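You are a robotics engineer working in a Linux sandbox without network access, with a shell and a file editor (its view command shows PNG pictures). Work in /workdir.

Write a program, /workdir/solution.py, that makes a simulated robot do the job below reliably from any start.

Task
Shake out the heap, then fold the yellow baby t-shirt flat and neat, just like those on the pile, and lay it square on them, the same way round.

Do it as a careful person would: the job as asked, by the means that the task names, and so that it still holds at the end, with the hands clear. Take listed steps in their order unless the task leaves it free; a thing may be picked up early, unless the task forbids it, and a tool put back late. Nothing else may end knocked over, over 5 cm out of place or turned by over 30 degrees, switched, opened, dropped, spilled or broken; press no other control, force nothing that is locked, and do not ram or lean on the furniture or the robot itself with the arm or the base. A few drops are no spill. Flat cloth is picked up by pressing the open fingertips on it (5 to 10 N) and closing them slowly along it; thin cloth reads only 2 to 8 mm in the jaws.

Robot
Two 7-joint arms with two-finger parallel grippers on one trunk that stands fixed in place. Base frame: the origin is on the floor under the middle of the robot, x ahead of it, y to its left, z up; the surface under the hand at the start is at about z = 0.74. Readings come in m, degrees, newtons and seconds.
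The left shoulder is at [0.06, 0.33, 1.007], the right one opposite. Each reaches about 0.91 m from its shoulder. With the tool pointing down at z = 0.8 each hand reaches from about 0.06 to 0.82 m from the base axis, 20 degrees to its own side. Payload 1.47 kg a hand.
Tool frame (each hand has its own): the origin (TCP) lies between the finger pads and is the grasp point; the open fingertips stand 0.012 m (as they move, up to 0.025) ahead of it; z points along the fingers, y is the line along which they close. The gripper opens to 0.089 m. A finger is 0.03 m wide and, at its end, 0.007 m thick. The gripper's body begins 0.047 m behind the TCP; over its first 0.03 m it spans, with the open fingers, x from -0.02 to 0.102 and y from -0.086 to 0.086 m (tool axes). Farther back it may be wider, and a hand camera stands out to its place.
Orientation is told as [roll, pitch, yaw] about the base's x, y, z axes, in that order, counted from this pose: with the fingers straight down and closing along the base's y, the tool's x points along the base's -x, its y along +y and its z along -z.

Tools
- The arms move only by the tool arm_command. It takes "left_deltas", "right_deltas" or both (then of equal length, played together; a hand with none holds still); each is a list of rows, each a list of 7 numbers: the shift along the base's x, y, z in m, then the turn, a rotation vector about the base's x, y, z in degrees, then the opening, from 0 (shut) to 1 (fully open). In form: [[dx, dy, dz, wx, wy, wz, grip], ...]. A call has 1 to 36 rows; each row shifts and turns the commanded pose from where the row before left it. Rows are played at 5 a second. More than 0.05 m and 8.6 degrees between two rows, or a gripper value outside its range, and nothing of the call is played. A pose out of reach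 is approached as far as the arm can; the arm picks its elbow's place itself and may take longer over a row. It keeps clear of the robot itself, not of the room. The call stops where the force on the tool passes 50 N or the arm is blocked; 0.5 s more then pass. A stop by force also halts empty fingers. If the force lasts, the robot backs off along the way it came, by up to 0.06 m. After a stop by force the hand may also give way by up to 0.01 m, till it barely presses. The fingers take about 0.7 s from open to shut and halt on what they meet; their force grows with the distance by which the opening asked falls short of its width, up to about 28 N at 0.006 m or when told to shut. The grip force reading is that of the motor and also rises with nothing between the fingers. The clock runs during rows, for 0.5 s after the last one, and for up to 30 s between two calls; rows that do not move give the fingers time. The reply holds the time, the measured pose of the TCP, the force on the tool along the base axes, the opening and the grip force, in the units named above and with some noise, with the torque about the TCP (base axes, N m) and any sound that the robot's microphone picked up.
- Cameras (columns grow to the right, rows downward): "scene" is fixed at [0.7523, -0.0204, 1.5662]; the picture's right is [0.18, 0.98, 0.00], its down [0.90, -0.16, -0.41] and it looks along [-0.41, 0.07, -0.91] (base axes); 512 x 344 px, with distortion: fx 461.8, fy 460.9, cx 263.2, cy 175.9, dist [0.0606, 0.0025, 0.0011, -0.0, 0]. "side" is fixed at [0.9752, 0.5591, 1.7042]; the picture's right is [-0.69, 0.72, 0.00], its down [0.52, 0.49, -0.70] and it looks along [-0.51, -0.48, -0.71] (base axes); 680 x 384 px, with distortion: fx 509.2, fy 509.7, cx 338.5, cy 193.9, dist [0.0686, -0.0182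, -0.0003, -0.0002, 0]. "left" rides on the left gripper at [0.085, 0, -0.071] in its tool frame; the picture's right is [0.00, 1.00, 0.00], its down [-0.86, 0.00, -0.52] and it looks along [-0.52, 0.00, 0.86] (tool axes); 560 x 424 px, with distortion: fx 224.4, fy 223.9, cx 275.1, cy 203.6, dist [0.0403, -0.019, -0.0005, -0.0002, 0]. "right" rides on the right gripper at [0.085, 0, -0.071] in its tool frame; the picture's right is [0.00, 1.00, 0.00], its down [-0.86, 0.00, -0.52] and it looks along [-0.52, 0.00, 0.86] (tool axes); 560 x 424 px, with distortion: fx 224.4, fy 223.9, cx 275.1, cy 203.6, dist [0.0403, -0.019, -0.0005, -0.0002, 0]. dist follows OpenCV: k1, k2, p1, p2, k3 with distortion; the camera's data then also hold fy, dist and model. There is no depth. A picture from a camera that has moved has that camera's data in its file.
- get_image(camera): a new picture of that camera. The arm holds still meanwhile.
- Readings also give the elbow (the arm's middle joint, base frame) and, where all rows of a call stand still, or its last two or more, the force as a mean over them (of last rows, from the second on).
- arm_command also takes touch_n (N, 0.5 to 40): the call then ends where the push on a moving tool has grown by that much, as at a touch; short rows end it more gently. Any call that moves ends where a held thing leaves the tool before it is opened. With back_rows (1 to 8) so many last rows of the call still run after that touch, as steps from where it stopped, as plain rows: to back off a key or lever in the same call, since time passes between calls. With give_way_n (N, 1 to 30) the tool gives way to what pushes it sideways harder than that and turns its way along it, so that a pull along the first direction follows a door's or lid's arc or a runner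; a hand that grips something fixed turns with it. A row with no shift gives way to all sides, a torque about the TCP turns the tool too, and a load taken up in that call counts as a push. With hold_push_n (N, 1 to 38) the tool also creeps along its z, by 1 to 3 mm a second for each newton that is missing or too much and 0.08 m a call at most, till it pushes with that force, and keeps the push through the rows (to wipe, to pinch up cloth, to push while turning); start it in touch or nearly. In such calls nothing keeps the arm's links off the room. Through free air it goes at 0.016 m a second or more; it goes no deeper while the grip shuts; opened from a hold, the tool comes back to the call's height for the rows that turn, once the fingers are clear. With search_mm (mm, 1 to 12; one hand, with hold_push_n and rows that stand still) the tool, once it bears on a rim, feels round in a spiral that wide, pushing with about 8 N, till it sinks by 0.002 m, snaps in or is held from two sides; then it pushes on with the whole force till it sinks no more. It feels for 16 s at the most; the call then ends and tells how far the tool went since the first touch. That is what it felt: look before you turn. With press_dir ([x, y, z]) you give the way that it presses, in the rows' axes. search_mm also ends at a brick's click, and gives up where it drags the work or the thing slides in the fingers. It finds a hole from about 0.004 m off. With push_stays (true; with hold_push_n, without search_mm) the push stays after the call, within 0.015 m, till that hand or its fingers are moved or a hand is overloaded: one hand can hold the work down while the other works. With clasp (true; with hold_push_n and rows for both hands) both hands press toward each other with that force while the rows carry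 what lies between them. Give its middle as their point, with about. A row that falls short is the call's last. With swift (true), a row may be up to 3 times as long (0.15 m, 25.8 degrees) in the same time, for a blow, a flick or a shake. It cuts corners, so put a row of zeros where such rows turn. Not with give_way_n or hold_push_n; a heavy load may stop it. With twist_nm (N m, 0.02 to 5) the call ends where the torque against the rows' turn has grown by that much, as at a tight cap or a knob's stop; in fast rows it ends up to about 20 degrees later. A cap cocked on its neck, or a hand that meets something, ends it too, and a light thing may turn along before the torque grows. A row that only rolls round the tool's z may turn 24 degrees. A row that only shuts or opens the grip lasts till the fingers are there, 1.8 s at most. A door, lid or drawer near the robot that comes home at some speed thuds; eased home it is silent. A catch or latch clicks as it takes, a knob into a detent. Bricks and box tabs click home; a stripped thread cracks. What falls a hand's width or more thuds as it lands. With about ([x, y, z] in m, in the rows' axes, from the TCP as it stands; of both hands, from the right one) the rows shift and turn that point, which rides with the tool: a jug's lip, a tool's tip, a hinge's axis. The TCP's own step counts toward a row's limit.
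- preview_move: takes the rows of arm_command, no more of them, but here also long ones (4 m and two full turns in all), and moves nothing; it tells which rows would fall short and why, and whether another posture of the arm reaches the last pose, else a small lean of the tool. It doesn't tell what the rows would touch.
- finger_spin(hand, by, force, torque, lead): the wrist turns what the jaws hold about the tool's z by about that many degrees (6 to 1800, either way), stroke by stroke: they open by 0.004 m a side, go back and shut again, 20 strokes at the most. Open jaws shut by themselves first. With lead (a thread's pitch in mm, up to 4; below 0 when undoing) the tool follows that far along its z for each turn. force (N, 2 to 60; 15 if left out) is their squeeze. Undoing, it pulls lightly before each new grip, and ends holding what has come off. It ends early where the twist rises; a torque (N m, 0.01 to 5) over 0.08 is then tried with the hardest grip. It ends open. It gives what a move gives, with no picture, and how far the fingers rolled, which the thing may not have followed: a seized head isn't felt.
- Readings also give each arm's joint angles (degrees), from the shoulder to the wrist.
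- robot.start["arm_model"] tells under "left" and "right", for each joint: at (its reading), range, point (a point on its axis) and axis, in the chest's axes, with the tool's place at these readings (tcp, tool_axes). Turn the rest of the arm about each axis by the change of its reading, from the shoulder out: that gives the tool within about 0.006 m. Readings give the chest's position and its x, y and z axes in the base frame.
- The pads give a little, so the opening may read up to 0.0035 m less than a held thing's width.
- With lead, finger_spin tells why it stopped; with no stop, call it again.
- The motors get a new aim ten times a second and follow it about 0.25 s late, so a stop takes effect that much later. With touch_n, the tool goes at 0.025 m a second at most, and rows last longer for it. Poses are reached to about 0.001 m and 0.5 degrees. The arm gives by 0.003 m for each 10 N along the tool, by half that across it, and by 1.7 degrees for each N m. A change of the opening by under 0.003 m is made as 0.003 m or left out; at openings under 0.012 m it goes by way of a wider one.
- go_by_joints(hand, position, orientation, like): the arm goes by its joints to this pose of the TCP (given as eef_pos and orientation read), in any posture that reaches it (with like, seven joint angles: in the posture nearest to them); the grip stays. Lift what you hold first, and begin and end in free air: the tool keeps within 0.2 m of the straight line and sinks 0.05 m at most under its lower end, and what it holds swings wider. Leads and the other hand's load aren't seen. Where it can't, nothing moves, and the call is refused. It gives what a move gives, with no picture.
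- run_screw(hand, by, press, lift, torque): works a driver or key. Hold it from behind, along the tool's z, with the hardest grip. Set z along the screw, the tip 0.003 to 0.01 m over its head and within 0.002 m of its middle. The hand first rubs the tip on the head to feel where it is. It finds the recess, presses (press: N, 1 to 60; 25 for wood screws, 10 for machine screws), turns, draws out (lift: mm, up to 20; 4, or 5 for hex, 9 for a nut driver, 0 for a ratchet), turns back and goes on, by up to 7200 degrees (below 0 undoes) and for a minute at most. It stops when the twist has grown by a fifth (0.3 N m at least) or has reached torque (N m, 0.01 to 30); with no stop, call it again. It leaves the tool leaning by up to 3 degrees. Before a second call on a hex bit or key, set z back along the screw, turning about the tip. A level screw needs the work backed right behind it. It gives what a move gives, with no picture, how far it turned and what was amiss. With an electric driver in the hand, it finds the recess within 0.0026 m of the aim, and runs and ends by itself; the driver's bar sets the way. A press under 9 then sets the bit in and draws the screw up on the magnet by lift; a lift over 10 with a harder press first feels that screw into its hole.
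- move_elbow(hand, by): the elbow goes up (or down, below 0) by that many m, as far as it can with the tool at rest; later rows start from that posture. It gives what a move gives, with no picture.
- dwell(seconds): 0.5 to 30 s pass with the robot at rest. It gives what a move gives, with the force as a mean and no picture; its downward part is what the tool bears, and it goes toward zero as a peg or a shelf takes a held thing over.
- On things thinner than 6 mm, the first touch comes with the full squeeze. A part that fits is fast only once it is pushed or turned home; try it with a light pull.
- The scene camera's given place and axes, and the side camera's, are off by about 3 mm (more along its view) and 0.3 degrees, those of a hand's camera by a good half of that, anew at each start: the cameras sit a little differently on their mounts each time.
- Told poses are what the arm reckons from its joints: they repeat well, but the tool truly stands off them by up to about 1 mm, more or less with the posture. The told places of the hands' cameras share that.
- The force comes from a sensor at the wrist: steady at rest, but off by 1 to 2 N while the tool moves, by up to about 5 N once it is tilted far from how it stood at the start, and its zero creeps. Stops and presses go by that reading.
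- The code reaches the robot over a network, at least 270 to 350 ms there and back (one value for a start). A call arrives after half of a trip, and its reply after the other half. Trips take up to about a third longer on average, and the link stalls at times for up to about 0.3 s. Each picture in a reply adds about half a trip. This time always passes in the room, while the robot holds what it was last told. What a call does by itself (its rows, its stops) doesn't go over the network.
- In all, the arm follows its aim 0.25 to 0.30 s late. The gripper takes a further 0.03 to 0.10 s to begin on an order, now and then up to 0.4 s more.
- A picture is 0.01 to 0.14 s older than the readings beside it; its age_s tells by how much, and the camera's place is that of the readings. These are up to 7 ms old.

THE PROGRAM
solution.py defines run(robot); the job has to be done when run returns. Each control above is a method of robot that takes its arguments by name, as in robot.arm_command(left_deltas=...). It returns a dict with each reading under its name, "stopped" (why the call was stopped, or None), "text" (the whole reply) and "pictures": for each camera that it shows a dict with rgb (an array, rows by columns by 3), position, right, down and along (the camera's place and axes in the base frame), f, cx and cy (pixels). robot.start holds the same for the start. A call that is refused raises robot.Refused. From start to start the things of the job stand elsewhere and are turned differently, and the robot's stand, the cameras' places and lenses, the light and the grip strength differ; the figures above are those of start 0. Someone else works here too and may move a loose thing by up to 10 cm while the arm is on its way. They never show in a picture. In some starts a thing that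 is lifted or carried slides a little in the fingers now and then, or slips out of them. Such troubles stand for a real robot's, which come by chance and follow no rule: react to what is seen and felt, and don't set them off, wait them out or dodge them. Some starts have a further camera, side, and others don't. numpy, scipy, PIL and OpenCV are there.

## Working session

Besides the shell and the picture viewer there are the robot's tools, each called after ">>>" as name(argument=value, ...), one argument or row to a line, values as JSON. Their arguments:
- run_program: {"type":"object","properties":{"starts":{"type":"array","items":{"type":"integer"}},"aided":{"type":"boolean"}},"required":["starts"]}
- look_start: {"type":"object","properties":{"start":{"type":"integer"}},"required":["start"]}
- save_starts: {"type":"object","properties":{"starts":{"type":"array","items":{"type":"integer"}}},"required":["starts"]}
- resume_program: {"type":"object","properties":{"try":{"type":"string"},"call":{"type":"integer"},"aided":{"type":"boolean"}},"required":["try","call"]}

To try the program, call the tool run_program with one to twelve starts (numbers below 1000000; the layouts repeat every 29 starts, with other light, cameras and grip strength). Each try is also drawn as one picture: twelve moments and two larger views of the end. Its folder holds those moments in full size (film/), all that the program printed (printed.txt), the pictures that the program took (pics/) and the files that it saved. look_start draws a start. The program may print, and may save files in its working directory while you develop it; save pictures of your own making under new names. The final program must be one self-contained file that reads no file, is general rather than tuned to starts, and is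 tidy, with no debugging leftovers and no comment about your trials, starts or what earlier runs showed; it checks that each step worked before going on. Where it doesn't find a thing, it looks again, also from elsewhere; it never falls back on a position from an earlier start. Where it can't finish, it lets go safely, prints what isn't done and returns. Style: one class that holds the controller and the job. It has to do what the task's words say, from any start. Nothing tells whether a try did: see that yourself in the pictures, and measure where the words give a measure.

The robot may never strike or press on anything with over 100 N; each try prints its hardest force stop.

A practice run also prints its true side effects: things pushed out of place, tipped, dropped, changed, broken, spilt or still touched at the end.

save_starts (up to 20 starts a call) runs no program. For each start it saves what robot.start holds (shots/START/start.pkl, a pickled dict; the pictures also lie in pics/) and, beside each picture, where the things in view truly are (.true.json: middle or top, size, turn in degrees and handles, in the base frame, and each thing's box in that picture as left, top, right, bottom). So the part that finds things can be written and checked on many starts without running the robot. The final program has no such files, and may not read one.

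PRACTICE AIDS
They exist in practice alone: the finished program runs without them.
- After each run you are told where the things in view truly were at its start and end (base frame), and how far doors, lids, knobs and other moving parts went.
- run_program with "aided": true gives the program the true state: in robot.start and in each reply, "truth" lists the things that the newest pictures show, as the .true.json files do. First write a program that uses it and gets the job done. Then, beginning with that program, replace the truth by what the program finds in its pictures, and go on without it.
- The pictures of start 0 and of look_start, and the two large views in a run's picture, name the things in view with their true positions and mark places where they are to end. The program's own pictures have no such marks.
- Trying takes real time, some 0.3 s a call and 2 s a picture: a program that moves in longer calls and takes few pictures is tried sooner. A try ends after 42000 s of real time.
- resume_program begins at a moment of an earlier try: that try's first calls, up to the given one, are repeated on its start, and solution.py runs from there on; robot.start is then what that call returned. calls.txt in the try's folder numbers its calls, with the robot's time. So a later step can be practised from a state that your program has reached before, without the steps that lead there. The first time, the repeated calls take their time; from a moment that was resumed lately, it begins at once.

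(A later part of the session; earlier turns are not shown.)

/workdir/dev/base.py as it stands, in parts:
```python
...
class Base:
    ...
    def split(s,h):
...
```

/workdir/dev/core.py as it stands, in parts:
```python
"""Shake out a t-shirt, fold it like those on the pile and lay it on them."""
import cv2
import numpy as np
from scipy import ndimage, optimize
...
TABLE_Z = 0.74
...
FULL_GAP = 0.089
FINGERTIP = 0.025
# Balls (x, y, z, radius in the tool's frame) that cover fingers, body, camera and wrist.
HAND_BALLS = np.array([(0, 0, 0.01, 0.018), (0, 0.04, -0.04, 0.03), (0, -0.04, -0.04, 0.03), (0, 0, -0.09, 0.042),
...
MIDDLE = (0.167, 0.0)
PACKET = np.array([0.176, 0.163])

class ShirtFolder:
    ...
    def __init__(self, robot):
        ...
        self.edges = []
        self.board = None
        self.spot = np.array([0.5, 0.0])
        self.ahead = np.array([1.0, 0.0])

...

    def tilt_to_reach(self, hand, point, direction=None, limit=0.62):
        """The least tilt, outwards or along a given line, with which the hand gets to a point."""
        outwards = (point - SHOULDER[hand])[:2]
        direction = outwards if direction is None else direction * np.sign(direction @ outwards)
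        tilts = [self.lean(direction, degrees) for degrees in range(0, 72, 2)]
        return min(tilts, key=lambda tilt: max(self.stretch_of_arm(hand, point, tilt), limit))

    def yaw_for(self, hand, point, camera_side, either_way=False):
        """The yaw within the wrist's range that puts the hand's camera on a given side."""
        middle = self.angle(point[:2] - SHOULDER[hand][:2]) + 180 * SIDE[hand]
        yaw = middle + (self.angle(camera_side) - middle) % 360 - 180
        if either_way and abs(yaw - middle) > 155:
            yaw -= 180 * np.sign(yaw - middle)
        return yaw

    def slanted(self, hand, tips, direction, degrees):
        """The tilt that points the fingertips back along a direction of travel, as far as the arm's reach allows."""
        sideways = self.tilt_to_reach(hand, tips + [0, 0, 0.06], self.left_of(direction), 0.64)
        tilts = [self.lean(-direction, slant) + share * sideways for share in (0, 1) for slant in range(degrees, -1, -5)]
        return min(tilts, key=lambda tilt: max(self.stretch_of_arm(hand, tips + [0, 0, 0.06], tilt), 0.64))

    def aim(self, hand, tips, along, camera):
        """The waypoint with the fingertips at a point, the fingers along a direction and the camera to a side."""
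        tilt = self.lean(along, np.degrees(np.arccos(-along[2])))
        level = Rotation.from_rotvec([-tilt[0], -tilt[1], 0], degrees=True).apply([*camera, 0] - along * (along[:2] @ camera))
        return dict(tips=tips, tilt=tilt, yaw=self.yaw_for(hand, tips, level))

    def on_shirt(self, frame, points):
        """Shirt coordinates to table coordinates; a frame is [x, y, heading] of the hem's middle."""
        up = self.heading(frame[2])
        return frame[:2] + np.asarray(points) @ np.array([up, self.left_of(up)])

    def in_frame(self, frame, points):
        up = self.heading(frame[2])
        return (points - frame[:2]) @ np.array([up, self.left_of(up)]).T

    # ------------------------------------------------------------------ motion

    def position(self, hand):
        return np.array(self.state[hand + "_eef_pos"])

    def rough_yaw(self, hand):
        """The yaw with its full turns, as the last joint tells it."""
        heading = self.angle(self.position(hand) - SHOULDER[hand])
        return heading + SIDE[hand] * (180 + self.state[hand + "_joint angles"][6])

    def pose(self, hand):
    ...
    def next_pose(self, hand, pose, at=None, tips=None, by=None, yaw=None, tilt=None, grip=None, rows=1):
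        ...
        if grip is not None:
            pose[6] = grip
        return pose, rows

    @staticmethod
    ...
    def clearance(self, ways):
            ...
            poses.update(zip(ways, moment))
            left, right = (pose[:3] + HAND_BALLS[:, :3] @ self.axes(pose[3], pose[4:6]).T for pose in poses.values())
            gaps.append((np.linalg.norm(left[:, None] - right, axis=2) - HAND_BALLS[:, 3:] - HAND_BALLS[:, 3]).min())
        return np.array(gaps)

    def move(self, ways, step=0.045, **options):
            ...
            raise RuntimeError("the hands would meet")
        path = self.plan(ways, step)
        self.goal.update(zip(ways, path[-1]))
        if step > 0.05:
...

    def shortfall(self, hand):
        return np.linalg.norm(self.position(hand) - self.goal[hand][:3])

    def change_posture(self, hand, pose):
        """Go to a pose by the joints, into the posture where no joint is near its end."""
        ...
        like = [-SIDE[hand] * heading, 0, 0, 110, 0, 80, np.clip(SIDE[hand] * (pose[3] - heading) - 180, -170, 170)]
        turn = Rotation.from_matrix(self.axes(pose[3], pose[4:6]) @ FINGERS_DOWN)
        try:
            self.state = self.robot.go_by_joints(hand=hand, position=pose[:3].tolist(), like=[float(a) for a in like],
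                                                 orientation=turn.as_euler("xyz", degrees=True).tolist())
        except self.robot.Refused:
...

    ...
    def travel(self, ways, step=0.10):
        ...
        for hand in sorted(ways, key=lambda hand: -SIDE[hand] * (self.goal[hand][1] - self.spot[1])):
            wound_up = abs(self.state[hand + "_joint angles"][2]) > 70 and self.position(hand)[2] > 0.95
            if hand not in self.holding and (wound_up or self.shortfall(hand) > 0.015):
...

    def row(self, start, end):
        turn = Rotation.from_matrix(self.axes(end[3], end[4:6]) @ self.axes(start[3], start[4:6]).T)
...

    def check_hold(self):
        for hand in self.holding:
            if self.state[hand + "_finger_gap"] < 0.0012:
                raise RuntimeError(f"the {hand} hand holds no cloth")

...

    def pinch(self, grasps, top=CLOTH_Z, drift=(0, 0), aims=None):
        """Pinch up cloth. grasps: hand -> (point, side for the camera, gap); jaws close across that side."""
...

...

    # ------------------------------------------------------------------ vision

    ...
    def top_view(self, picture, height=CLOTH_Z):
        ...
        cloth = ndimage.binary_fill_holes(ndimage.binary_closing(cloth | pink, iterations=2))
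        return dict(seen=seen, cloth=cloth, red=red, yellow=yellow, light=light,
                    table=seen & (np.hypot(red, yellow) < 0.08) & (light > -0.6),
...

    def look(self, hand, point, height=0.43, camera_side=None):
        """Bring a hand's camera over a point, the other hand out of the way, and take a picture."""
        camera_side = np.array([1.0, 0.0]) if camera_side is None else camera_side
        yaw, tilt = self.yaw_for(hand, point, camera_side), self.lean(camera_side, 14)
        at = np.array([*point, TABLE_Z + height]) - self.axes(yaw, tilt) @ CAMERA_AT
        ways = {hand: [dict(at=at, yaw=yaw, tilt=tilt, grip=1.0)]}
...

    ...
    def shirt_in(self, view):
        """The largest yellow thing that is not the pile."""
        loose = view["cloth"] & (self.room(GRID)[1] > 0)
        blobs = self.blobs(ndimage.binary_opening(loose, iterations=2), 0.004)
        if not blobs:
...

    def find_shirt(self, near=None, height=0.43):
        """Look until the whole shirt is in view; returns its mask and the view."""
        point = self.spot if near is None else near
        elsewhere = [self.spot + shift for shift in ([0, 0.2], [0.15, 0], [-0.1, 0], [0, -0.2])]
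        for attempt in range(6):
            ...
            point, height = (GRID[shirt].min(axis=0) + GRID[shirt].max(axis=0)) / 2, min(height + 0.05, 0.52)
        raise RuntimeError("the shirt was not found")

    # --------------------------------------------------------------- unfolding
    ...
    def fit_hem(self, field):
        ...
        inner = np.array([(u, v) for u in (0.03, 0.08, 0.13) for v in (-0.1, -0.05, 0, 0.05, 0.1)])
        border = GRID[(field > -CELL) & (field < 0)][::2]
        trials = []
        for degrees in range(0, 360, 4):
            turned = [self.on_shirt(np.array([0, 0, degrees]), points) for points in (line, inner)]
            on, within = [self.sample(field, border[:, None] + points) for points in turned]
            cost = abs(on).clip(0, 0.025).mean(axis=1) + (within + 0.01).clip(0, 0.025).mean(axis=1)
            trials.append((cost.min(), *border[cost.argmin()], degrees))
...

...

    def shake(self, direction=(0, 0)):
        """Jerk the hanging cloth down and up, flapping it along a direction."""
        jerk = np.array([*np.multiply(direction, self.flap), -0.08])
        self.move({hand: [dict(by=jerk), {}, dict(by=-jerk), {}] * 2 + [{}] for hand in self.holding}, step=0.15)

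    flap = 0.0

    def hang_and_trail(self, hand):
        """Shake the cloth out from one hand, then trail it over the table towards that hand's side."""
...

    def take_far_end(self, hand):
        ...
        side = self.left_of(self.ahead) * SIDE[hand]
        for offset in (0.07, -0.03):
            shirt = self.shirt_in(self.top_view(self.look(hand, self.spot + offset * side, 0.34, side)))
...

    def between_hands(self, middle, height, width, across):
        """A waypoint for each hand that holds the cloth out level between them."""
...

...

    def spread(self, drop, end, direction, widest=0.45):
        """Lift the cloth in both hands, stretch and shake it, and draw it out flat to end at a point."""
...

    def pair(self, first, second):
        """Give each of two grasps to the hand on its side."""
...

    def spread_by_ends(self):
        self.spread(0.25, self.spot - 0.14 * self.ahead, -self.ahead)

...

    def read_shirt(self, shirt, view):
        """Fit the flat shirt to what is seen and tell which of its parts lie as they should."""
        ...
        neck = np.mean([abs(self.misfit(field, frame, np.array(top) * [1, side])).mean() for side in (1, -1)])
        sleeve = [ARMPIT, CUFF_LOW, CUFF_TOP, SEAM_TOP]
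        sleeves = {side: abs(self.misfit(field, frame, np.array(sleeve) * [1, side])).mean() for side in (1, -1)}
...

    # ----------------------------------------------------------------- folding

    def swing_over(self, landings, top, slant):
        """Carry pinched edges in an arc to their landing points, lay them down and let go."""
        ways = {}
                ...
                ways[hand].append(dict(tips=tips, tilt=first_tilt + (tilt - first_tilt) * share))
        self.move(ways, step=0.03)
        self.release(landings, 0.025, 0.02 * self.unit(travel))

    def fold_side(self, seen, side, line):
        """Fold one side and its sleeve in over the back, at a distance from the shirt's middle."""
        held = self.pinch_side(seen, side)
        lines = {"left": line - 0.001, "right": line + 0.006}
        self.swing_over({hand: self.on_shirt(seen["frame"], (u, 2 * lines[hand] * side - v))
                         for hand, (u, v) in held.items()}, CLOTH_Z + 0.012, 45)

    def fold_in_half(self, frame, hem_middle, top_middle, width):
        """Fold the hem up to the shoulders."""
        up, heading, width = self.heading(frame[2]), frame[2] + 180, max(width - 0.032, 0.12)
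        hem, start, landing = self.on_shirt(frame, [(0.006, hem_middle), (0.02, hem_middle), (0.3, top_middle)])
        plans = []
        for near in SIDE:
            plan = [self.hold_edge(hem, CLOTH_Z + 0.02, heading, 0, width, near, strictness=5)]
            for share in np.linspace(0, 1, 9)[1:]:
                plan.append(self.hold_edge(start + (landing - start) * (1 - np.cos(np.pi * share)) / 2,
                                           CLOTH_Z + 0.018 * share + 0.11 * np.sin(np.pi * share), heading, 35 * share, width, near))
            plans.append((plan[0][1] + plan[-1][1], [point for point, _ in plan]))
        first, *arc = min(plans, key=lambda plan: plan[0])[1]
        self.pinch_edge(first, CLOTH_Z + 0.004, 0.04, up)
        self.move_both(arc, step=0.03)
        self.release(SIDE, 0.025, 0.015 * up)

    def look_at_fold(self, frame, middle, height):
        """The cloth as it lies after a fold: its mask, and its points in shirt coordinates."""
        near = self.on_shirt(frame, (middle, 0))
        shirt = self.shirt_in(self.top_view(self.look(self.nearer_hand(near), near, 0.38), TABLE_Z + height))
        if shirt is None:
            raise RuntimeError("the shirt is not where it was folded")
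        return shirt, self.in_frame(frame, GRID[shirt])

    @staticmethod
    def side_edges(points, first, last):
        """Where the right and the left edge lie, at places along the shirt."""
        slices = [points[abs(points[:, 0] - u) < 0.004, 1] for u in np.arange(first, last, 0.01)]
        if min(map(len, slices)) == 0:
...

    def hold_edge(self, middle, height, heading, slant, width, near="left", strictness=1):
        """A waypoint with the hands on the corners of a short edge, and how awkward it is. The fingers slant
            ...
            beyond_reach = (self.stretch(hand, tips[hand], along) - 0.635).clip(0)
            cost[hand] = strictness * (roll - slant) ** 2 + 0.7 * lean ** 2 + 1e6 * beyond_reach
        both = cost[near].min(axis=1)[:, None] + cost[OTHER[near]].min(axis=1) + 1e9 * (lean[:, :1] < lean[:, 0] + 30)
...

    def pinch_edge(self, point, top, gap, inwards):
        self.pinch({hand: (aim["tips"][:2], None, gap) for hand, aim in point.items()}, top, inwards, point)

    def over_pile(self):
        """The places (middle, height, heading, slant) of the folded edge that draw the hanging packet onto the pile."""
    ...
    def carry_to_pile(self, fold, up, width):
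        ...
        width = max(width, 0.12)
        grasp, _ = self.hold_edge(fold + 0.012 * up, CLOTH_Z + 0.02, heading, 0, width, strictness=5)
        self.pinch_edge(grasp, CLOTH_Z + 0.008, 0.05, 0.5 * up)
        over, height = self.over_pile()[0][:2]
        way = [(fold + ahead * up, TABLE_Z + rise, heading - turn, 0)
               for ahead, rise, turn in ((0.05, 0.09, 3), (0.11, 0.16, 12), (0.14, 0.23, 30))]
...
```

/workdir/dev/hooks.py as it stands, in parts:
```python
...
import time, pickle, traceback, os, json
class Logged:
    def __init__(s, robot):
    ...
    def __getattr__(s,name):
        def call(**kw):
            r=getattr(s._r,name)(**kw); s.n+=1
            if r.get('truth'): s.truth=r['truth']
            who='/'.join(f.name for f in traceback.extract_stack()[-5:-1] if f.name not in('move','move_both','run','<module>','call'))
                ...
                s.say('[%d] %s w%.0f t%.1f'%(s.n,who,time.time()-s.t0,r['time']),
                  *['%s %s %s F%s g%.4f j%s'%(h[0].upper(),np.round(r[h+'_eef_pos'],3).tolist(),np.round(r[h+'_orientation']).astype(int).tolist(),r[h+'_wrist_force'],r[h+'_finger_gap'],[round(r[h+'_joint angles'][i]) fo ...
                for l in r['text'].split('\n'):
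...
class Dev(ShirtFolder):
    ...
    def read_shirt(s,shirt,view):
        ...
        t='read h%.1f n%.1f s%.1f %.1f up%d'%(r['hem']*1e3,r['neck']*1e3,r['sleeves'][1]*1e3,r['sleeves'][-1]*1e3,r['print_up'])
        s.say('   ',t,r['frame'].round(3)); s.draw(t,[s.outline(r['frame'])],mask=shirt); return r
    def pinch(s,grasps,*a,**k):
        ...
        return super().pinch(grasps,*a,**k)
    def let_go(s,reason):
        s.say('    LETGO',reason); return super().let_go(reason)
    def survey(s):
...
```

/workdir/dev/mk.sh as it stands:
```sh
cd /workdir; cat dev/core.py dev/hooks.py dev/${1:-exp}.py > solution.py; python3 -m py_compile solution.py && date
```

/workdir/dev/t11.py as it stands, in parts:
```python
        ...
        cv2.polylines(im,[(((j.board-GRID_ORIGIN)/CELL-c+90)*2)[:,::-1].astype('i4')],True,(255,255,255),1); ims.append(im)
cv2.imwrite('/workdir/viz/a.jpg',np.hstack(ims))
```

```bash
cd /workdir; cp dev/core.py dev/core_020.py; python3 - <<'E'
s=open('dev/core.py').read()
def sub(a,b,new):
    global s
    i=s.index(a); k=s.index(b,i+1); s=s[:i]+new+s[k:]
def rep(a,b):
    global s
    assert a in s,a
    s=s.replace(a,b)
sub('    def tilt_to_reach(self','    def aim(self','''    def tilt_to_reach(self, hand, point, direction=None, limit=0.62):
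        """The least tilt, outwards or along a given line, with which the hand gets to a point."""
        outwards = (point - SHOULDER[hand])[:2]
        direction = outwards if direction is None else direction * np.sign(direction @ outwards)
        tilts = [self.lean(direction, degrees) for degrees in range(0, 72, 2)]
        return min(tilts, key=lambda tilt: max(self.stretch_of_arm(hand, point, tilt), limit))

    def mid_yaw(self, hand, point):
        """The yaw at which the last joint is in the middle of its range."""
        return self.angle(point[:2] - SHOULDER[hand][:2]) + 180 * SIDE[hand]

    def yaw_for(self, hand, point, camera_side):
        """The yaw within the wrist's range that puts the hand's camera on a given side."""
        middle = self.mid_yaw(hand, point)
        return middle + (self.angle(camera_side) - middle) % 360 - 180

    def slanted(self, hand, tips, direction, degrees):
        """The tilt that points the fingertips back along a direction of travel, as far as reach and trunk allow."""
        options = []
        for slant in range(degrees, -46, -5):
            for sideways in range(-30, 31, 6):
                tilt = self.lean(-direction, slant) + self.lean(self.left_of(direction), sideways)
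                along = self.axes(0, tilt)[:, 2]
                excess = max(0, self.stretch(hand, tips + [0, 0, 0.03], along) - 0.64, 0.26 - (tips - 0.272 * along)[0])
                options.append((degrees - slant + 1.2 * abs(sideways) + 4000 * excess, tilt))
        return min(options, key=lambda option: option[0])[1]

    def balls(self, pose):
        return pose[:3] + HAND_BALLS[:, :3] @ self.axes(pose[3], pose[4:6]).T

    def headroom(self, pose):
        """How far the hand's body and camera are above the table."""
        return (self.balls(pose)[3:, 2] - HAND_BALLS[3:, 3]).min() - TABLE_Z

    @staticmethod
    def gap_between(balls, others):
        return (np.linalg.norm(balls[:, None] - others, axis=2) - HAND_BALLS[:, 3:] - HAND_BALLS[:, 3]).min()

''')
rep('''        heading = self.angle(self.position(hand) - SHOULDER[hand])
        return heading + SIDE[hand] * (180 + self.state[hand + "_joint angles"][6])
''','''        return self.mid_yaw(hand, self.position(hand)) + SIDE[hand] * self.state[hand + "_joint angles"][6]
''')
rep('''            pose[6] = grip
        return pose, rows''','''            pose[6] = grip
        pose[2] += max(0, 0.012 - self.headroom(pose))
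        return pose, rows''')
rep('''            left, right = (pose[:3] + HAND_BALLS[:, :3] @ self.axes(pose[3], pose[4:6]).T for pose in poses.values())
            gaps.append((np.linalg.norm(left[:, None] - right, axis=2) - HAND_BALLS[:, 3:] - HAND_BALLS[:, 3]).min())
''','''            gaps.append(self.gap_between(*map(self.balls, poses.values())))
''')
sub('        path = self.plan(ways, step)\n        self.goal','    def shortfall(self','''        start, *rest = self.plan(ways, step)
        self.goal.update(zip(ways, rest[-1]))
        if step > 0.05:
            options["swift"] = True
        for _ in range(8):
            lead = self.steps(start, rest[0], step)[:-1]
            part = np.array([start, *lead, *rest][:37])
            for hand, poses in zip(ways, part.swapaxes(0, 1)):
                options[hand + "_deltas"] = [self.row(a, b) for a, b in zip(poses, poses[1:])]
            self.state = self.robot.arm_command(**options)
            fell_short, reached = "out of reach" in self.state["text"], len(part) - 1
            if fell_short or self.state["stopped"]:
                misses = np.linalg.norm(part[::-1, :, :3] - [self.position(hand) for hand in ways], axis=2)
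                reached -= misses.sum(axis=1).argmin()
            for hand, pose in zip(ways, part[reached]):
                self.yaw[hand], self.grip[hand] = pose[3], pose[6]
            self.check_hold()
            if self.state["stopped"]:
                if "touch_n" in options:
                    return
                raise RuntimeError("the arm was stopped: " + self.state["stopped"])
            start, rest = part[reached], rest[max(fell_short, reached - len(lead)):]
            if not rest:
                return
            if fell_short:
                start, rest = np.array([self.pose(hand) for hand in ways]), rest[len(rest) // 3:]

''')
sub('    def change_posture(self','        turn = Rotation.from_matrix','''    def easy_posture(self, hand, pose):
        """Rough joint angles for a pose, with no joint near its end."""
        twist = np.clip(SIDE[hand] * (pose[3] - self.mid_yaw(hand, pose)), -170, 170)
        return np.array([-SIDE[hand] * self.angle(pose[:3] - SHOULDER[hand]), 0, 0, 110, 0, 80, twist])

    def wound_up(self, hand):
        off = abs(self.state[hand + "_joint angles"] - self.easy_posture(hand, self.pose(hand)))
        return off[::2].max() > 75

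    def change_posture(self, hand, pose):
''')
rep("like=[float(a) for a in like],\n                                                 orientation=turn.as_euler(\"xyz\", degrees=True).tolist())","\n                                                 orientation=turn.as_euler(\"xyz\", degrees=True).tolist(),\n                                                 like=self.easy_posture(hand, pose).tolist())")
s=s.replace("tolist(), \n","tolist(),\n")
sub('            wound_up = abs(self','    def row(self','''            apart = np.linalg.norm(self.goal[hand][:3] - self.position(OTHER[hand])) > 0.3
            unwind = self.wound_up(hand) and self.position(hand)[2] > 0.95
            if hand not in self.holding and apart and (unwind or self.shortfall(hand) > 0.03):
                self.change_posture(hand, self.goal[hand])

''')
sub('    def pinch(self','    # ------------------------------------------------------------------ vision','''    def pinch_poses(self, hand, point, line, gap, top, either_way):
        """Poses just over a point with both fingertips level and the jaws about square to a line, easiest first."""
        options = []
        for skew in (0, 12, -12, 25, -25):
            for turned in (0, 180) if either_way else (0,):
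                camera_side = self.heading(self.angle(line) + skew + turned)
                yaw = self.yaw_for(hand, point, camera_side)
                for lean in range(-18, 55, 6):
                    tilt = self.lean(camera_side, lean)
                    along = self.axes(0, tilt)[:, 2]
                    tips = np.array([*point, top + 0.015 * np.linalg.norm(along[:2])]) - 0.002 * along
                    if abs(yaw - self.mid_yaw(hand, point)) < 157 and self.stretch(hand, tips - 0.04 * along, along) < 0.642:
                        options.append((lean ** 2 + 3 * skew ** 2 + 2 * turned,
                                        np.array([*(tips - FINGERTIP * along), yaw, *tilt, gap / FULL_GAP])))
        return sorted(options, key=lambda option: option[0])

    def plan_pinch(self, grasps, top=CLOTH_Z, either_way=True):
        """How awkward grasps (hand -> point, side for the camera, opening) are, and the easiest poses for them."""
        choices = []
        for hand, (point, line, gap) in grasps.items():
            for normal, offset in self.edges:
                point = point - normal * max(0, point @ normal + 0.008 - offset)
            choices.append([(cost, pose, self.balls(pose)) for cost, pose in self.pinch_poses(hand, point, line, gap, top, either_way)])
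        for choice in sorted(itertools.product(*choices), key=lambda choice: sum(option[0] for option in choice)):
            costs, poses, balls = zip(*choice)
            if len(balls) == 1 or (self.gap_between(*balls) > 0.008 and np.linalg.norm(balls[0][-1] - balls[1][-1]) > 0.19):
                return sum(costs), dict(zip(grasps, poses))
        return np.inf, None

    def pinch(self, grasps, top=CLOTH_Z, drift=(0, 0), either_way=True):
        """Press the open fingertips on the cloth and close them along it, drifting so that one finger stays put."""
        _, poses = self.plan_pinch(grasps, top, either_way)
        if poses is None:
            raise RuntimeError("the hands cannot get at the cloth")
        over = {hand: self.parking(hand) for hand in SIDE if hand not in self.holding}
        for hand, pose in poses.items():
            over[hand] = [dict(at=pose[:3] - 0.07 * self.axes(0, pose[4:6])[:, 2], yaw=pose[3], tilt=pose[4:6], grip=pose[6])]
        self.travel(over)
        self.move({hand: [dict(at=pose[:3], yaw=pose[3], tilt=pose[4:6], grip=pose[6], rows=4)] for hand, pose in poses.items()})
        if max(map(self.shortfall, grasps)) > 0.015:
            raise RuntimeError("the cloth is out of reach")
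        self.move({hand: [dict(rows=3), dict(grip=0.016 / FULL_GAP, by=[*np.multiply(drift, gap / 2 - 0.006), 0], rows=4),
                          dict(grip=0.0)] for hand, (_, _, gap) in grasps.items()}, hold_push_n=7.0)
        self.holding |= set(grasps)
        self.check_hold()

    def release(self, hands, gap, away=(0, 0)):
        """Open the jaws and draw the fingers out of the cloth."""
        self.holding -= set(hands)
        inwards = 0.012 * np.sign(0.45 - np.mean([self.position(hand)[0] for hand in hands]))
        self.move({hand: [dict(grip=gap / FULL_GAP, rows=2), dict(by=[*away, 0.02], rows=2), dict(by=[inwards, 0, 0.06], rows=2)]
                   for hand in hands})

''')
rep('import cv2\n','import itertools\n\nimport cv2\n')
rep('''    def look(self, hand, point, height=0.43, camera_side=None):''','''    def look(self, hand, point, height, camera_side=(1.0, 0.0), lean=14):''')
rep('''        camera_side = np.array([1.0, 0.0]) if camera_side is None else camera_side
        yaw, tilt = self.yaw_for(hand, point, camera_side), self.lean(camera_side, 14)
''','''        yaw, tilt = self.yaw_for(hand, point, camera_side), self.lean(np.array(camera_side), lean)
''')
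rep("return dict(seen=seen, cloth=cloth, red=red, yellow=yellow, light=light,","return dict(eye=np.array(picture[\"position\"]), seen=seen, cloth=cloth, red=red, yellow=yellow,")
rep('''        loose = view["cloth"] & (self.room(GRID)[1] > 0)
''','''        at_pile_top = GRID + (view["eye"][:2] - GRID) * (PILE_Z - CLOTH_Z) / (view["eye"][2] - CLOTH_Z)
        loose = view["cloth"] & (self.room(GRID)[1] > -0.008) & (self.room(at_pile_top)[1] > -0.008)
''')
rep('''    def find_shirt(self, near=None, height=0.43):
        """Look until the whole shirt is in view; returns its mask and the view."""
        point = self.spot if near is None else near
''','''    def find_shirt(self):
        """Look until the whole shirt is in view; returns its mask, or None, and the view."""
        point, height = self.spot - 0.02 * self.ahead, 0.48
''')
rep('''        raise RuntimeError("the shirt was not found")
''','''        return None, view
''')
rep('''        border = GRID[(field > -CELL)''','''        outer = np.array([(u, v) for u in (0.0, 0.015, 0.03, 0.05) for v in (-0.15, 0.15)])
        border = GRID[(field > -CELL)''')
rep("for points in (line, inner)]","for points in (line, inner, outer)]")
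rep("on, within = [","on, within, beside = [")
rep("cost = abs(on).clip(0, 0.025).mean(axis=1) + (within + 0.01).clip(0, 0.025).mean(axis=1)","cost = sum(miss.clip(0, 0.025).mean(axis=1) for miss in (abs(on), within + 0.01, 0.01 - beside))")
sub('    def shake(self','    def hang_and_trail','''    def shake(self, direction=(0, 0)):
        """Jerk the hanging cloth down and up, flapping it along a direction."""
        jerk = np.array([*np.multiply(direction, 0.06), -0.08])
        self.move({hand: [dict(by=jerk), {}, dict(by=-jerk), {}] * 2 + [{}] for hand in self.holding}, step=0.15)

''')
sub('        for offset in (0.07, -0.03):','    def between_hands','''        for _ in range(2):
            shirt = self.shirt_in(self.top_view(self.look(hand, self.spot + 0.08 * side, 0.34, side, 4)))
            if shirt is not None:
                return self.pinch({hand: (*self.tip(shirt, side), 0.055)})
            self.move({OTHER[hand]: [dict(by=[*0.03 * side, -0.07])]})
        raise RuntimeError("the trailing cloth was not found")

''')
sub('    def spread(self','    def pair(self','''    def hold_up(self, direction, widest):
        """Lift the cloth in both hands, facing a direction, stretch it and shake it; returns how wide it is held."""
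        across = self.left_of(direction) * np.sign(direction @ self.ahead)
        left, right = self.fingertips("left"), self.fingertips("right")
        width = np.clip(np.linalg.norm(left - right) - 0.02, 0.19, max(widest - 0.02, 0.19))
        turn = (self.angle(across) - self.angle(left - right) + 180) % 360 - 180
        way = [self.between_hands((left + right)[:2] / 2 * (1 - moved) + (self.spot - 0.04 * self.ahead) * moved, height, width,
                                  self.heading(self.angle(left - right) + turned * turn))
               for moved, height, turned in ((0.5, 0.15, 0.1), (0.85, 0.30, 0.55), (1, 0.44, 1))]
        for hand in SIDE:
            now, yaw = self.pose(hand)[3], self.yaw_for(hand, way[-1][hand]["tips"], across * SIDE[hand])
            yaw -= 180 * SIDE[hand] * ((yaw - now - turn) * SIDE[hand] > 120)
            way[1][hand]["yaw"], way[2][hand]["yaw"] = now + 0.55 * (yaw - now), yaw
        self.move_both(way, step=0.06)
        stretch = np.clip((widest - width) / 2 + 0.003, 0.002, 0.11)
        self.move({hand: [dict(by=[*(across * SIDE[hand] * stretch), 0])] for hand in SIDE}, touch_n=1.8)
        self.move({hand: [dict(by=[*(across * SIDE[hand] * -0.003), 0])] for hand in SIDE})
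        self.shake(direction)
        return np.linalg.norm(self.fingertips("left") - self.fingertips("right"))

    def draw_out(self, width, drop, end, direction):
        """Lower the hanging cloth and draw it out flat along a direction, the hands ending at a point."""
        across = self.left_of(direction) * np.sign(direction @ self.ahead)
        turn = self.angle(across) - self.angle(self.fingertips("left") - self.fingertips("right"))
        start = end - direction * (drop + 0.02)
        way = [self.between_hands(start, drop + 0.025, width, across), {hand: {} for hand in SIDE},
               self.between_hands(start + direction * 0.5 * drop, 0.5 * drop, width, across),
               self.between_hands(end - direction * 0.04, 0.03, width, across),
               self.between_hands(end, 0.014, width, across)]
        for hand in SIDE:
            way[0][hand]["yaw"] = self.pose(hand)[3] + turn
            way[-2][hand]["tilt"] = way[-1][hand]["tilt"] = self.slanted(hand, way[-1][hand]["tips"], direction, 30)
        self.move_both(way)
        self.release(SIDE, 0.03, 0.015 * direction)

    def spread(self, widest=0.45):
        """Shake out what both hands hold and lay it down: a long span across the table, a short edge far and to the left."""
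        width = self.hold_up(-self.ahead, widest)
        if width > 0.30:
            self.draw_out(width, 0.25, self.spot - 0.13 * self.ahead, -self.ahead)
        else:
            direction = self.heading(self.angle(self.ahead) + np.clip(30 - 80 * self.spot[1], 15, 35))
            self.draw_out(width, 0.32, self.spot - 0.03 * self.ahead + 0.15 * direction, direction)
        return width

''')
sub('    def spread_by_ends(self','    def read_shirt(self','''    def pick_up(self, shirt, turn):
        """Pinch an outer end of the heap; if none shows beside the board, the shirt lies on the pile."""
        if shirt is None:
            self.pinch({"right": (self.pile[:2] + 0.03 * self.heading(turn), self.ahead, 0.055)}, PILE_Z + 0.02)
            hand = "right"
        else:
            points = GRID[shirt]
            outermost = points[np.linalg.norm(points - points.mean(axis=0), axis=1).argmax()]
            tips = [self.tip(shirt, self.heading(self.angle(outermost - points.mean(axis=0)) + turn + more))
                    for more in range(0, 360, 45)]
            point, outwards = max(tips, key=lambda tip: min(*self.room(tip[0]), 0.035))
            hand = self.nearer_hand(point)
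            self.pinch({hand: (point, outwards, 0.055)})
        self.move({hand: [dict(by=[0, 0, 0.12], tilt="reach")]})

    def shake_out(self):
        """From one hand's hold anywhere, get hold of two far ends of the shirt."""
        hand, = self.holding
        self.hang_and_trail(hand)
        self.take_far_end(OTHER[hand])
        self.release([hand], 0.07)
        self.hang_and_trail(OTHER[hand])
        self.take_far_end(hand)

    def next_corners(self, seen):
        """A shirt spread by two far ends shows a third corner; with the end next to it, that spans one of its edges."""
        shirt, across = seen["shirt"], self.left_of(self.ahead)
        ends = [self.tip(shirt, self.unit(across * side - 0.4 * self.ahead)) for side in (1, -1)]
        rim = GRID[shirt & ~ndimage.binary_erosion(shirt)]
        bluntness = self.sample(ndimage.gaussian_filter(shirt.astype(float), 0.018 / CELL), rim)
        corner = rim[(rim @ self.ahead - 0.25 * bluntness.clip(0.28)).argmax()]
        points = GRID[shirt]
        outwards = self.unit(corner - points[np.linalg.norm(points - corner, axis=1) < 0.04].mean(axis=0))

        def unlikeness(end):
            edge = self.along_line([corner, end[0]])
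            return abs(self.sample(seen["field"], edge)).mean() + 0.1 * abs(np.linalg.norm(end[0] - corner) - 0.23)

        ends = [end for end in ends if np.linalg.norm(end[0] - corner) > 0.16] or ends
        return self.pair((corner - 0.016 * outwards, outwards, 0.045), (*min(ends, key=unlikeness), 0.05))

    def hem_corners(self, frame):
        across = self.left_of(self.heading(frame[2]))
        return self.pair(*[(self.on_shirt(frame, (0.014, 0.108 * side)), across * side, 0.045) for side in (1, -1)])

    def pinch_side(self, seen, side):
        """Pinch the hem corner and the cuff of one side; returns the shirt coordinates of what each hand holds."""
        up = self.heading(seen["frame"][2])
        points = self.in_frame(seen["frame"], GRID[seen["shirt"]]) * [1, side]
        sleeve, hem = points[points[:, 0] > CUFF_LOW[0] + 0.02], points[abs(points[:, 0] - 0.02) < 0.012]
        if len(sleeve) == 0 or len(hem) == 0:
            raise RuntimeError("the shirt has shifted")
        cuff = sleeve[sleeve[:, 1] > sleeve[:, 1].max() - 0.02]
        edges = {"left": (0.02, hem[:, 1].max() - 0.007, -up, 0.036),
                 "right": (cuff[:, 0].mean(), cuff[:, 1].max() - 0.012, up, 0.045)}
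        self.pinch({hand: (self.on_shirt(seen["frame"], (u, v * side)), camera_side, gap)
                    for hand, (u, v, camera_side, gap) in edges.items()}, drift=-side * self.left_of(up))
        return {hand: np.array([u, v - gap / 2]) for hand, (u, v, _, gap) in edges.items()}

    def lay_across(self, seen):
        """Hang the shirt from one side, which opens the other sleeve, and lay it with its collar to the right.
        The side is chosen so that it comes to lie face down, unless that side's sleeve is tucked away."""
        side = 1 if seen["print_up"] else -1
        held = self.pinch_side(seen, side if seen["sleeves"][side] > SLEEVE_OUT else -side)
        held["right"][0] = max(held["right"][0], 0.24)
        heading = self.angle(self.ahead) - 95
        middle = self.spot + 0.005 * self.ahead - [0, np.clip(0.3 * (self.spot[1] - 0.1), 0, 0.03)]
        frame = np.array([*(middle - self.heading(heading) * MIDDLE[0]), heading])
        hem, cuff = (self.on_shirt(frame, held[hand] * [1, -1]) for hand in SIDE)
        direction = self.left_of(self.unit(hem - cuff))
        self.draw_out(self.hold_up(direction, np.linalg.norm(cuff - hem)), 0.18 + held["right"][1], (hem + cuff) / 2, direction)

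''')
sub('        sleeve = [ARMPIT, CUFF_LOW','    # ----------------------------------------------------------------- folding','''        points = self.in_frame(frame, GRID[shirt])
        sleeves = {side: (side * points[points[:, 0] > CUFF_LOW[0], 1]).max(initial=0) for side in (1, -1)}
        return dict(frame=frame, hem=hem, neck=neck, sleeves=sleeves, field=field, shirt=shirt,
                    print_up=(view["pink"] & shirt).sum() * CELL ** 2 > 6e-5)

    def next_step(self, seen, steps):
        """What to do with the shirt as it lies, after the steps taken since it was last a heap."""
        heading = (seen["frame"][2] - self.angle(self.ahead)) % 360
        smooth = seen["hem"] < 0.0035 and seen["neck"] < 0.008
        if smooth and min(seen["sleeves"].values()) > SLEEVE_OUT and not seen["print_up"] and abs(heading - 265) < 16:
            return "fold"
        if seen["hem"] < 0.0045 and seen["neck"] < 0.012 and 165 < heading < 320 and steps[-3:] != ["side"] * 3:
            return "side"
        if seen["hem"] < 0.006 and steps[-2:] != ["hem"] * 2 and steps.count("hem") < 4:
            return "hem"
        return "corners" if steps[-1:] == ["ends"] and steps.count("corners") < 2 else "heap"

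    def lay_flat(self):
        """Work on the shirt until it lies flat and face down, its collar to the right; returns its reading."""
        steps = []
        for attempt in range(40):
            if self.state["time"] > TIME_LIMIT:
                break
            shirt, view = self.find_shirt()
            if shirt is None and not self.carried:
                raise RuntimeError("the shirt was not found")
            seen = None if shirt is None else self.read_shirt(shirt, view)
            step = "heap" if shirt is None else self.next_step(seen, steps)
            steps.append(step)
            try:
                if step == "fold":
                    return seen
                if step == "side":
                    self.lay_across(seen)
                elif step == "hem":
                    self.pinch(self.hem_corners(seen["frame"]))
                    self.spread(0.29)
                else:
                    if step == "corners":
                        self.pinch(self.next_corners(seen))
                    else:
                        steps = []
                        self.pick_up(shirt, 70 * attempt)
                        self.shake_out()
                    if self.spread() > 0.30:
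                        steps.append("ends")
            except RuntimeError as mishap:
                self.let_go(mishap)
        raise RuntimeError("the shirt could not be laid flat")

    def let_go(self, reason):
        """After a mishap: put whatever is still held down on the free part of the table, and clear the hands."""
        print("Starting over:", reason)
        held = [hand for hand in self.holding if self.state[hand + "_finger_gap"] > HELD_GAP and self.position(hand)[2] > 0.80]
        keeper = min(held, key=lambda hand: np.linalg.norm(self.position(hand)[:2] - self.spot), default=None)
        self.holding = set()
        for hand in SIDE:
            with contextlib.suppress(RuntimeError, self.robot.Refused):
                if hand != keeper:
                    self.move({hand: [dict(grip=0.5, rows=3), dict(by=[0, 0, 0.07 * (self.position(hand)[2] < 0.95)])]})
        with contextlib.suppress(RuntimeError, self.robot.Refused):
            if keeper:
                self.holding = {keeper}
                self.travel({keeper: [dict(at=[*self.spot, TABLE_Z + 0.42], tilt="reach")], OTHER[keeper]: self.parking(OTHER[keeper])})
                self.move({keeper: [dict(at=[*self.spot, TABLE_Z + 0.10], tilt="reach")]})
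                self.release([keeper], 0.06)
        self.holding = set()

''')
sub('        self.move(ways, step=0.03)\n        self.release(landings','    def look_at_fold','''        self.move(ways, step=0.03)

    def fold_side(self, seen, side, line):
        """Fold one side and its sleeve in over the back, at a distance from the shirt's middle.
        The sleeve is held on to, and drawn in further, until the fold is seen to lie on its line."""
        frame, held = seen["frame"], self.pinch_side(seen, side)
        inwards = -side * self.left_of(self.heading(frame[2]))
        lines = {"left": line - 0.001, "right": line + 0.008}
        self.swing_over({hand: self.on_shirt(frame, (u, (2 * lines[hand] - v) * side)) for hand, (u, v) in held.items()},
                        CLOTH_Z + 0.012, 45)
        self.release(["left"], 0.025, 0.02 * inwards)
        for _ in range(2):
            view = self.top_view(self.look("left", self.on_shirt(frame, (0.10, 0.11 * side)), 0.30), TABLE_Z + 0.006)
            points = self.in_frame(frame, GRID[view["cloth"] & (self.room(GRID)[1] > 0)]) * [1, side]
            excess = np.median(self.side_edges(points[points[:, 1] < 0.2], 0.20, 0.285)[1]) - line
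            if excess < 0.004:
                break
            pull = inwards * min(excess, 0.025)
            self.move({"right": [dict(by=[*pull, 0.008], rows=2), dict(by=[*pull, -0.008], rows=2)]})
        self.release(["right"], 0.025, 0.02 * inwards)

    def fold_in_half(self, frame, hem_middle, top_middle, width):
        """Fold the hem up to the shoulders, a hand on each of its corners."""
        up, heading, width = self.heading(frame[2]), frame[2] + 180, max(width - 0.032, 0.12)
        start, landing = self.on_shirt(frame, [(0.02, hem_middle), (0.3, top_middle)])
        plans = []
        for near in SIDE:
            grasps = self.edge_grasps(start - 0.014 * up, up, width, 0.04, near)
            arc = [self.hold_edge(start + (landing - start) * (1 - np.cos(np.pi * share)) / 2,
                                  CLOTH_Z + 0.018 * share + 0.11 * np.sin(np.pi * share), heading, 35 * share, width, near)
                   for share in np.linspace(0, 1, 9)[1:]]
            plans.append((self.plan_pinch(grasps, either_way=False)[0] + arc[-1][1], grasps, [point for point, _ in arc]))
        _, grasps, arc = min(plans, key=lambda plan: plan[0])
        self.pinch(grasps, CLOTH_Z + 0.004, up, either_way=False)
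        self.move_both(arc, step=0.03)
        self.release(SIDE, 0.025, 0.015 * up)

''')
sub('    def pinch_edge(self','    def over_pile','''    def edge_grasps(self, middle, up, width, gap, near="left"):
        """Grasps on the two corners of an edge that runs across the shirt."""
        far = self.left_of(up)
        return {near: (middle - far * width / 2, far, gap), OTHER[near]: (middle + far * width / 2, far, gap)}

''')
rep('''        grasp, _ = self.hold_edge(fold + 0.012 * up, CLOTH_Z + 0.02, heading, 0, width, strictness=5)
        self.pinch_edge(grasp, CLOTH_Z + 0.008, 0.05, 0.5 * up)
''','''        self.pinch(self.edge_grasps(fold + 0.012 * up, up, width, 0.05), CLOTH_Z + 0.008, 0.5 * up, either_way=False)
''')
rep(', near="left", strictness=1):',', near="left"):'); rep("strictness * (roll - slant) ** 2","(roll - slant) ** 2")
rep('"_finger_gap"] < 0.0012','"_finger_gap"] < HELD_GAP')
rep("FINGERTIP = 0.025\n","HELD_GAP = 0.0012\nFINGERTIP = 0.025\n")
rep("PACKET = np","SLEEVE_OUT = 0.148\nPACKET = np")
rep("import itertools\n","import contextlib\nimport itertools\n")
rep("        self.board = None\n","        self.board = self.pile = None\n        self.carried = False\n")
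rep('''        over, height = self.over_pile()[0][:2]
''','''        self.carried = True
        over, height = self.over_pile()[0][:2]
''')
rep('"""Carry pinched edges in an arc to their landing points, lay them down and let go."""','"""Carry pinched edges in an arc to their landing points."""')
open('dev/core.py','w').write(s)
h=open('dev/hooks.py').read()
h=h.replace("            r=getattr(s._r,name)(**kw); s.n+=1\n","            if time.time()-s.t0>WALL or s.n>520: raise Watchdog()\n            r=getattr(s._r,name)(**kw); s.n+=1\n").replace("class Logged:","WALL=6000\nclass Watchdog(Exception): pass\nclass Logged:")
h=h.replace("for i in(0,1,6)]","for i in(0,2,4,6)]")
h=h.replace("    def let_go(s,reason):","    def next_step(s,seen,steps):\n        r=super().next_step(seen,steps); s.say('    STEP',r,'t%.0f'%s.state['time']); return r\n    def let_go(s,reason):")
h=h.replace("s.say('    LETGO',reason);","s.say('    LETGO',reason,'@','/'.join(f.name for f in traceback.extract_tb(reason.__traceback__)));")
h=h.replace("s.say('   ',t,r['frame'].round(3))","s.say('   ',t,r['frame'].round(3).tolist())")
open('dev/hooks.py','w').write(h)
E
cat > dev/t12.py <<'E'
from t10 import *
ims=[]
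for n in (6,7,8,11,12,14,15,16,19,24):
    j=job('020_start%d'%n); last=None; seenall=[]
    for f in sorted(glob.glob('/workdir/runs/020_start%d/pics/*t.png'%n))[5:]:
        p=load(f)
        if p['position'][2]<1.15: continue
        v=j.top_view(p); sh=j.shirt_in(v)
        if sh is None or sh.sum()*4e-6<0.025: continue
        k=int(f.split('/')[-1].split('_')[0])
        if seenall and k-seenall[-1][0]<6: seenall.pop()
        seenall.append((k,p,v,sh))
    for k,p,v,sh in seenall:
        r=j.read_shirt(sh,v); st=j.next_step(r,['ends'])
        u,w=j.pixels(p,np.dstack([GRID,np.full(GRID.shape[:2],0.744)])); im=cv2.remap(np.ascontiguousarray(p['rgb'][:,:,::-1]),u.astype('f4'),w.astype('f4'),1)
        px=lambda q:tuple(int(x) for x in ((q-GRID_ORIGIN)/CELL)[::-1])
        got=[]
        def pinch(g,top=CLOTH_Z,drift=0,either_way=True):
            got.append(g); return ShirtFolder.pinch(j,g,top,np.zeros(2),either_way)
        j.pinch=pinch; j.robot.verbose=False; j.holding=set(); j.change_posture=lambda *a:None; j.picture=lambda h:p
        j.look(j.nearer_hand(j.spot),j.spot,0.48); err=''
        try:
            if st=='corners': j.pinch(j.next_corners(r)); j.spread(0.24)
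            elif st=='hem': j.pinch(j.hem_corners(r['frame'])); j.spread(0.24)
            elif st=='side': j.lay_across(r)
            elif st=='fold':
                j.fold_side(r,-1,.081); j.look('left',j.spot,.38); j.fold_side(r,1,.081); j.look('right',j.spot,.38); j.fold_in_half(r['frame'],0,0,.158)
        except RuntimeError as e:
            import traceback; err=str(e); print(n,k,st,e,[f.name for f in traceback.extract_tb(e.__traceback__)])
        c=j.plan_pinch(got[0])[0]
        for h,g in got[0].items(): cv2.line(im,px(g[0]+j.left_of(g[1])*g[2]/2),px(g[0]-j.left_of(g[1])*g[2]/2),(0,0,255) if h=='right' else (255,0,0),2)
        a,b=px(j.spot); im=im[b-115:b+115,a-115:a+115][::-1,::-1].copy()
        cv2.putText(im,'%d %s c%.0f %.0f %.0f %s'%(n,st,c,r['sleeves'][1]*1e3,r['sleeves'][-1]*1e3,'ERR'*bool(err)),(2,14),0,0.45,(0,0,255),1); ims.append(im)
ims+=[ims[0]*0]*(-len(ims)%8)
cv2.imwrite('/workdir/viz/a.jpg',np.vstack([np.hstack(ims[i:i+8]) for i in range(0,len(ims),8)]),[1,88])
E
cd dev; time python3 t12.py
```

```text
real	0m28.775s
user	0m28.117s
sys	0m0.442s
```

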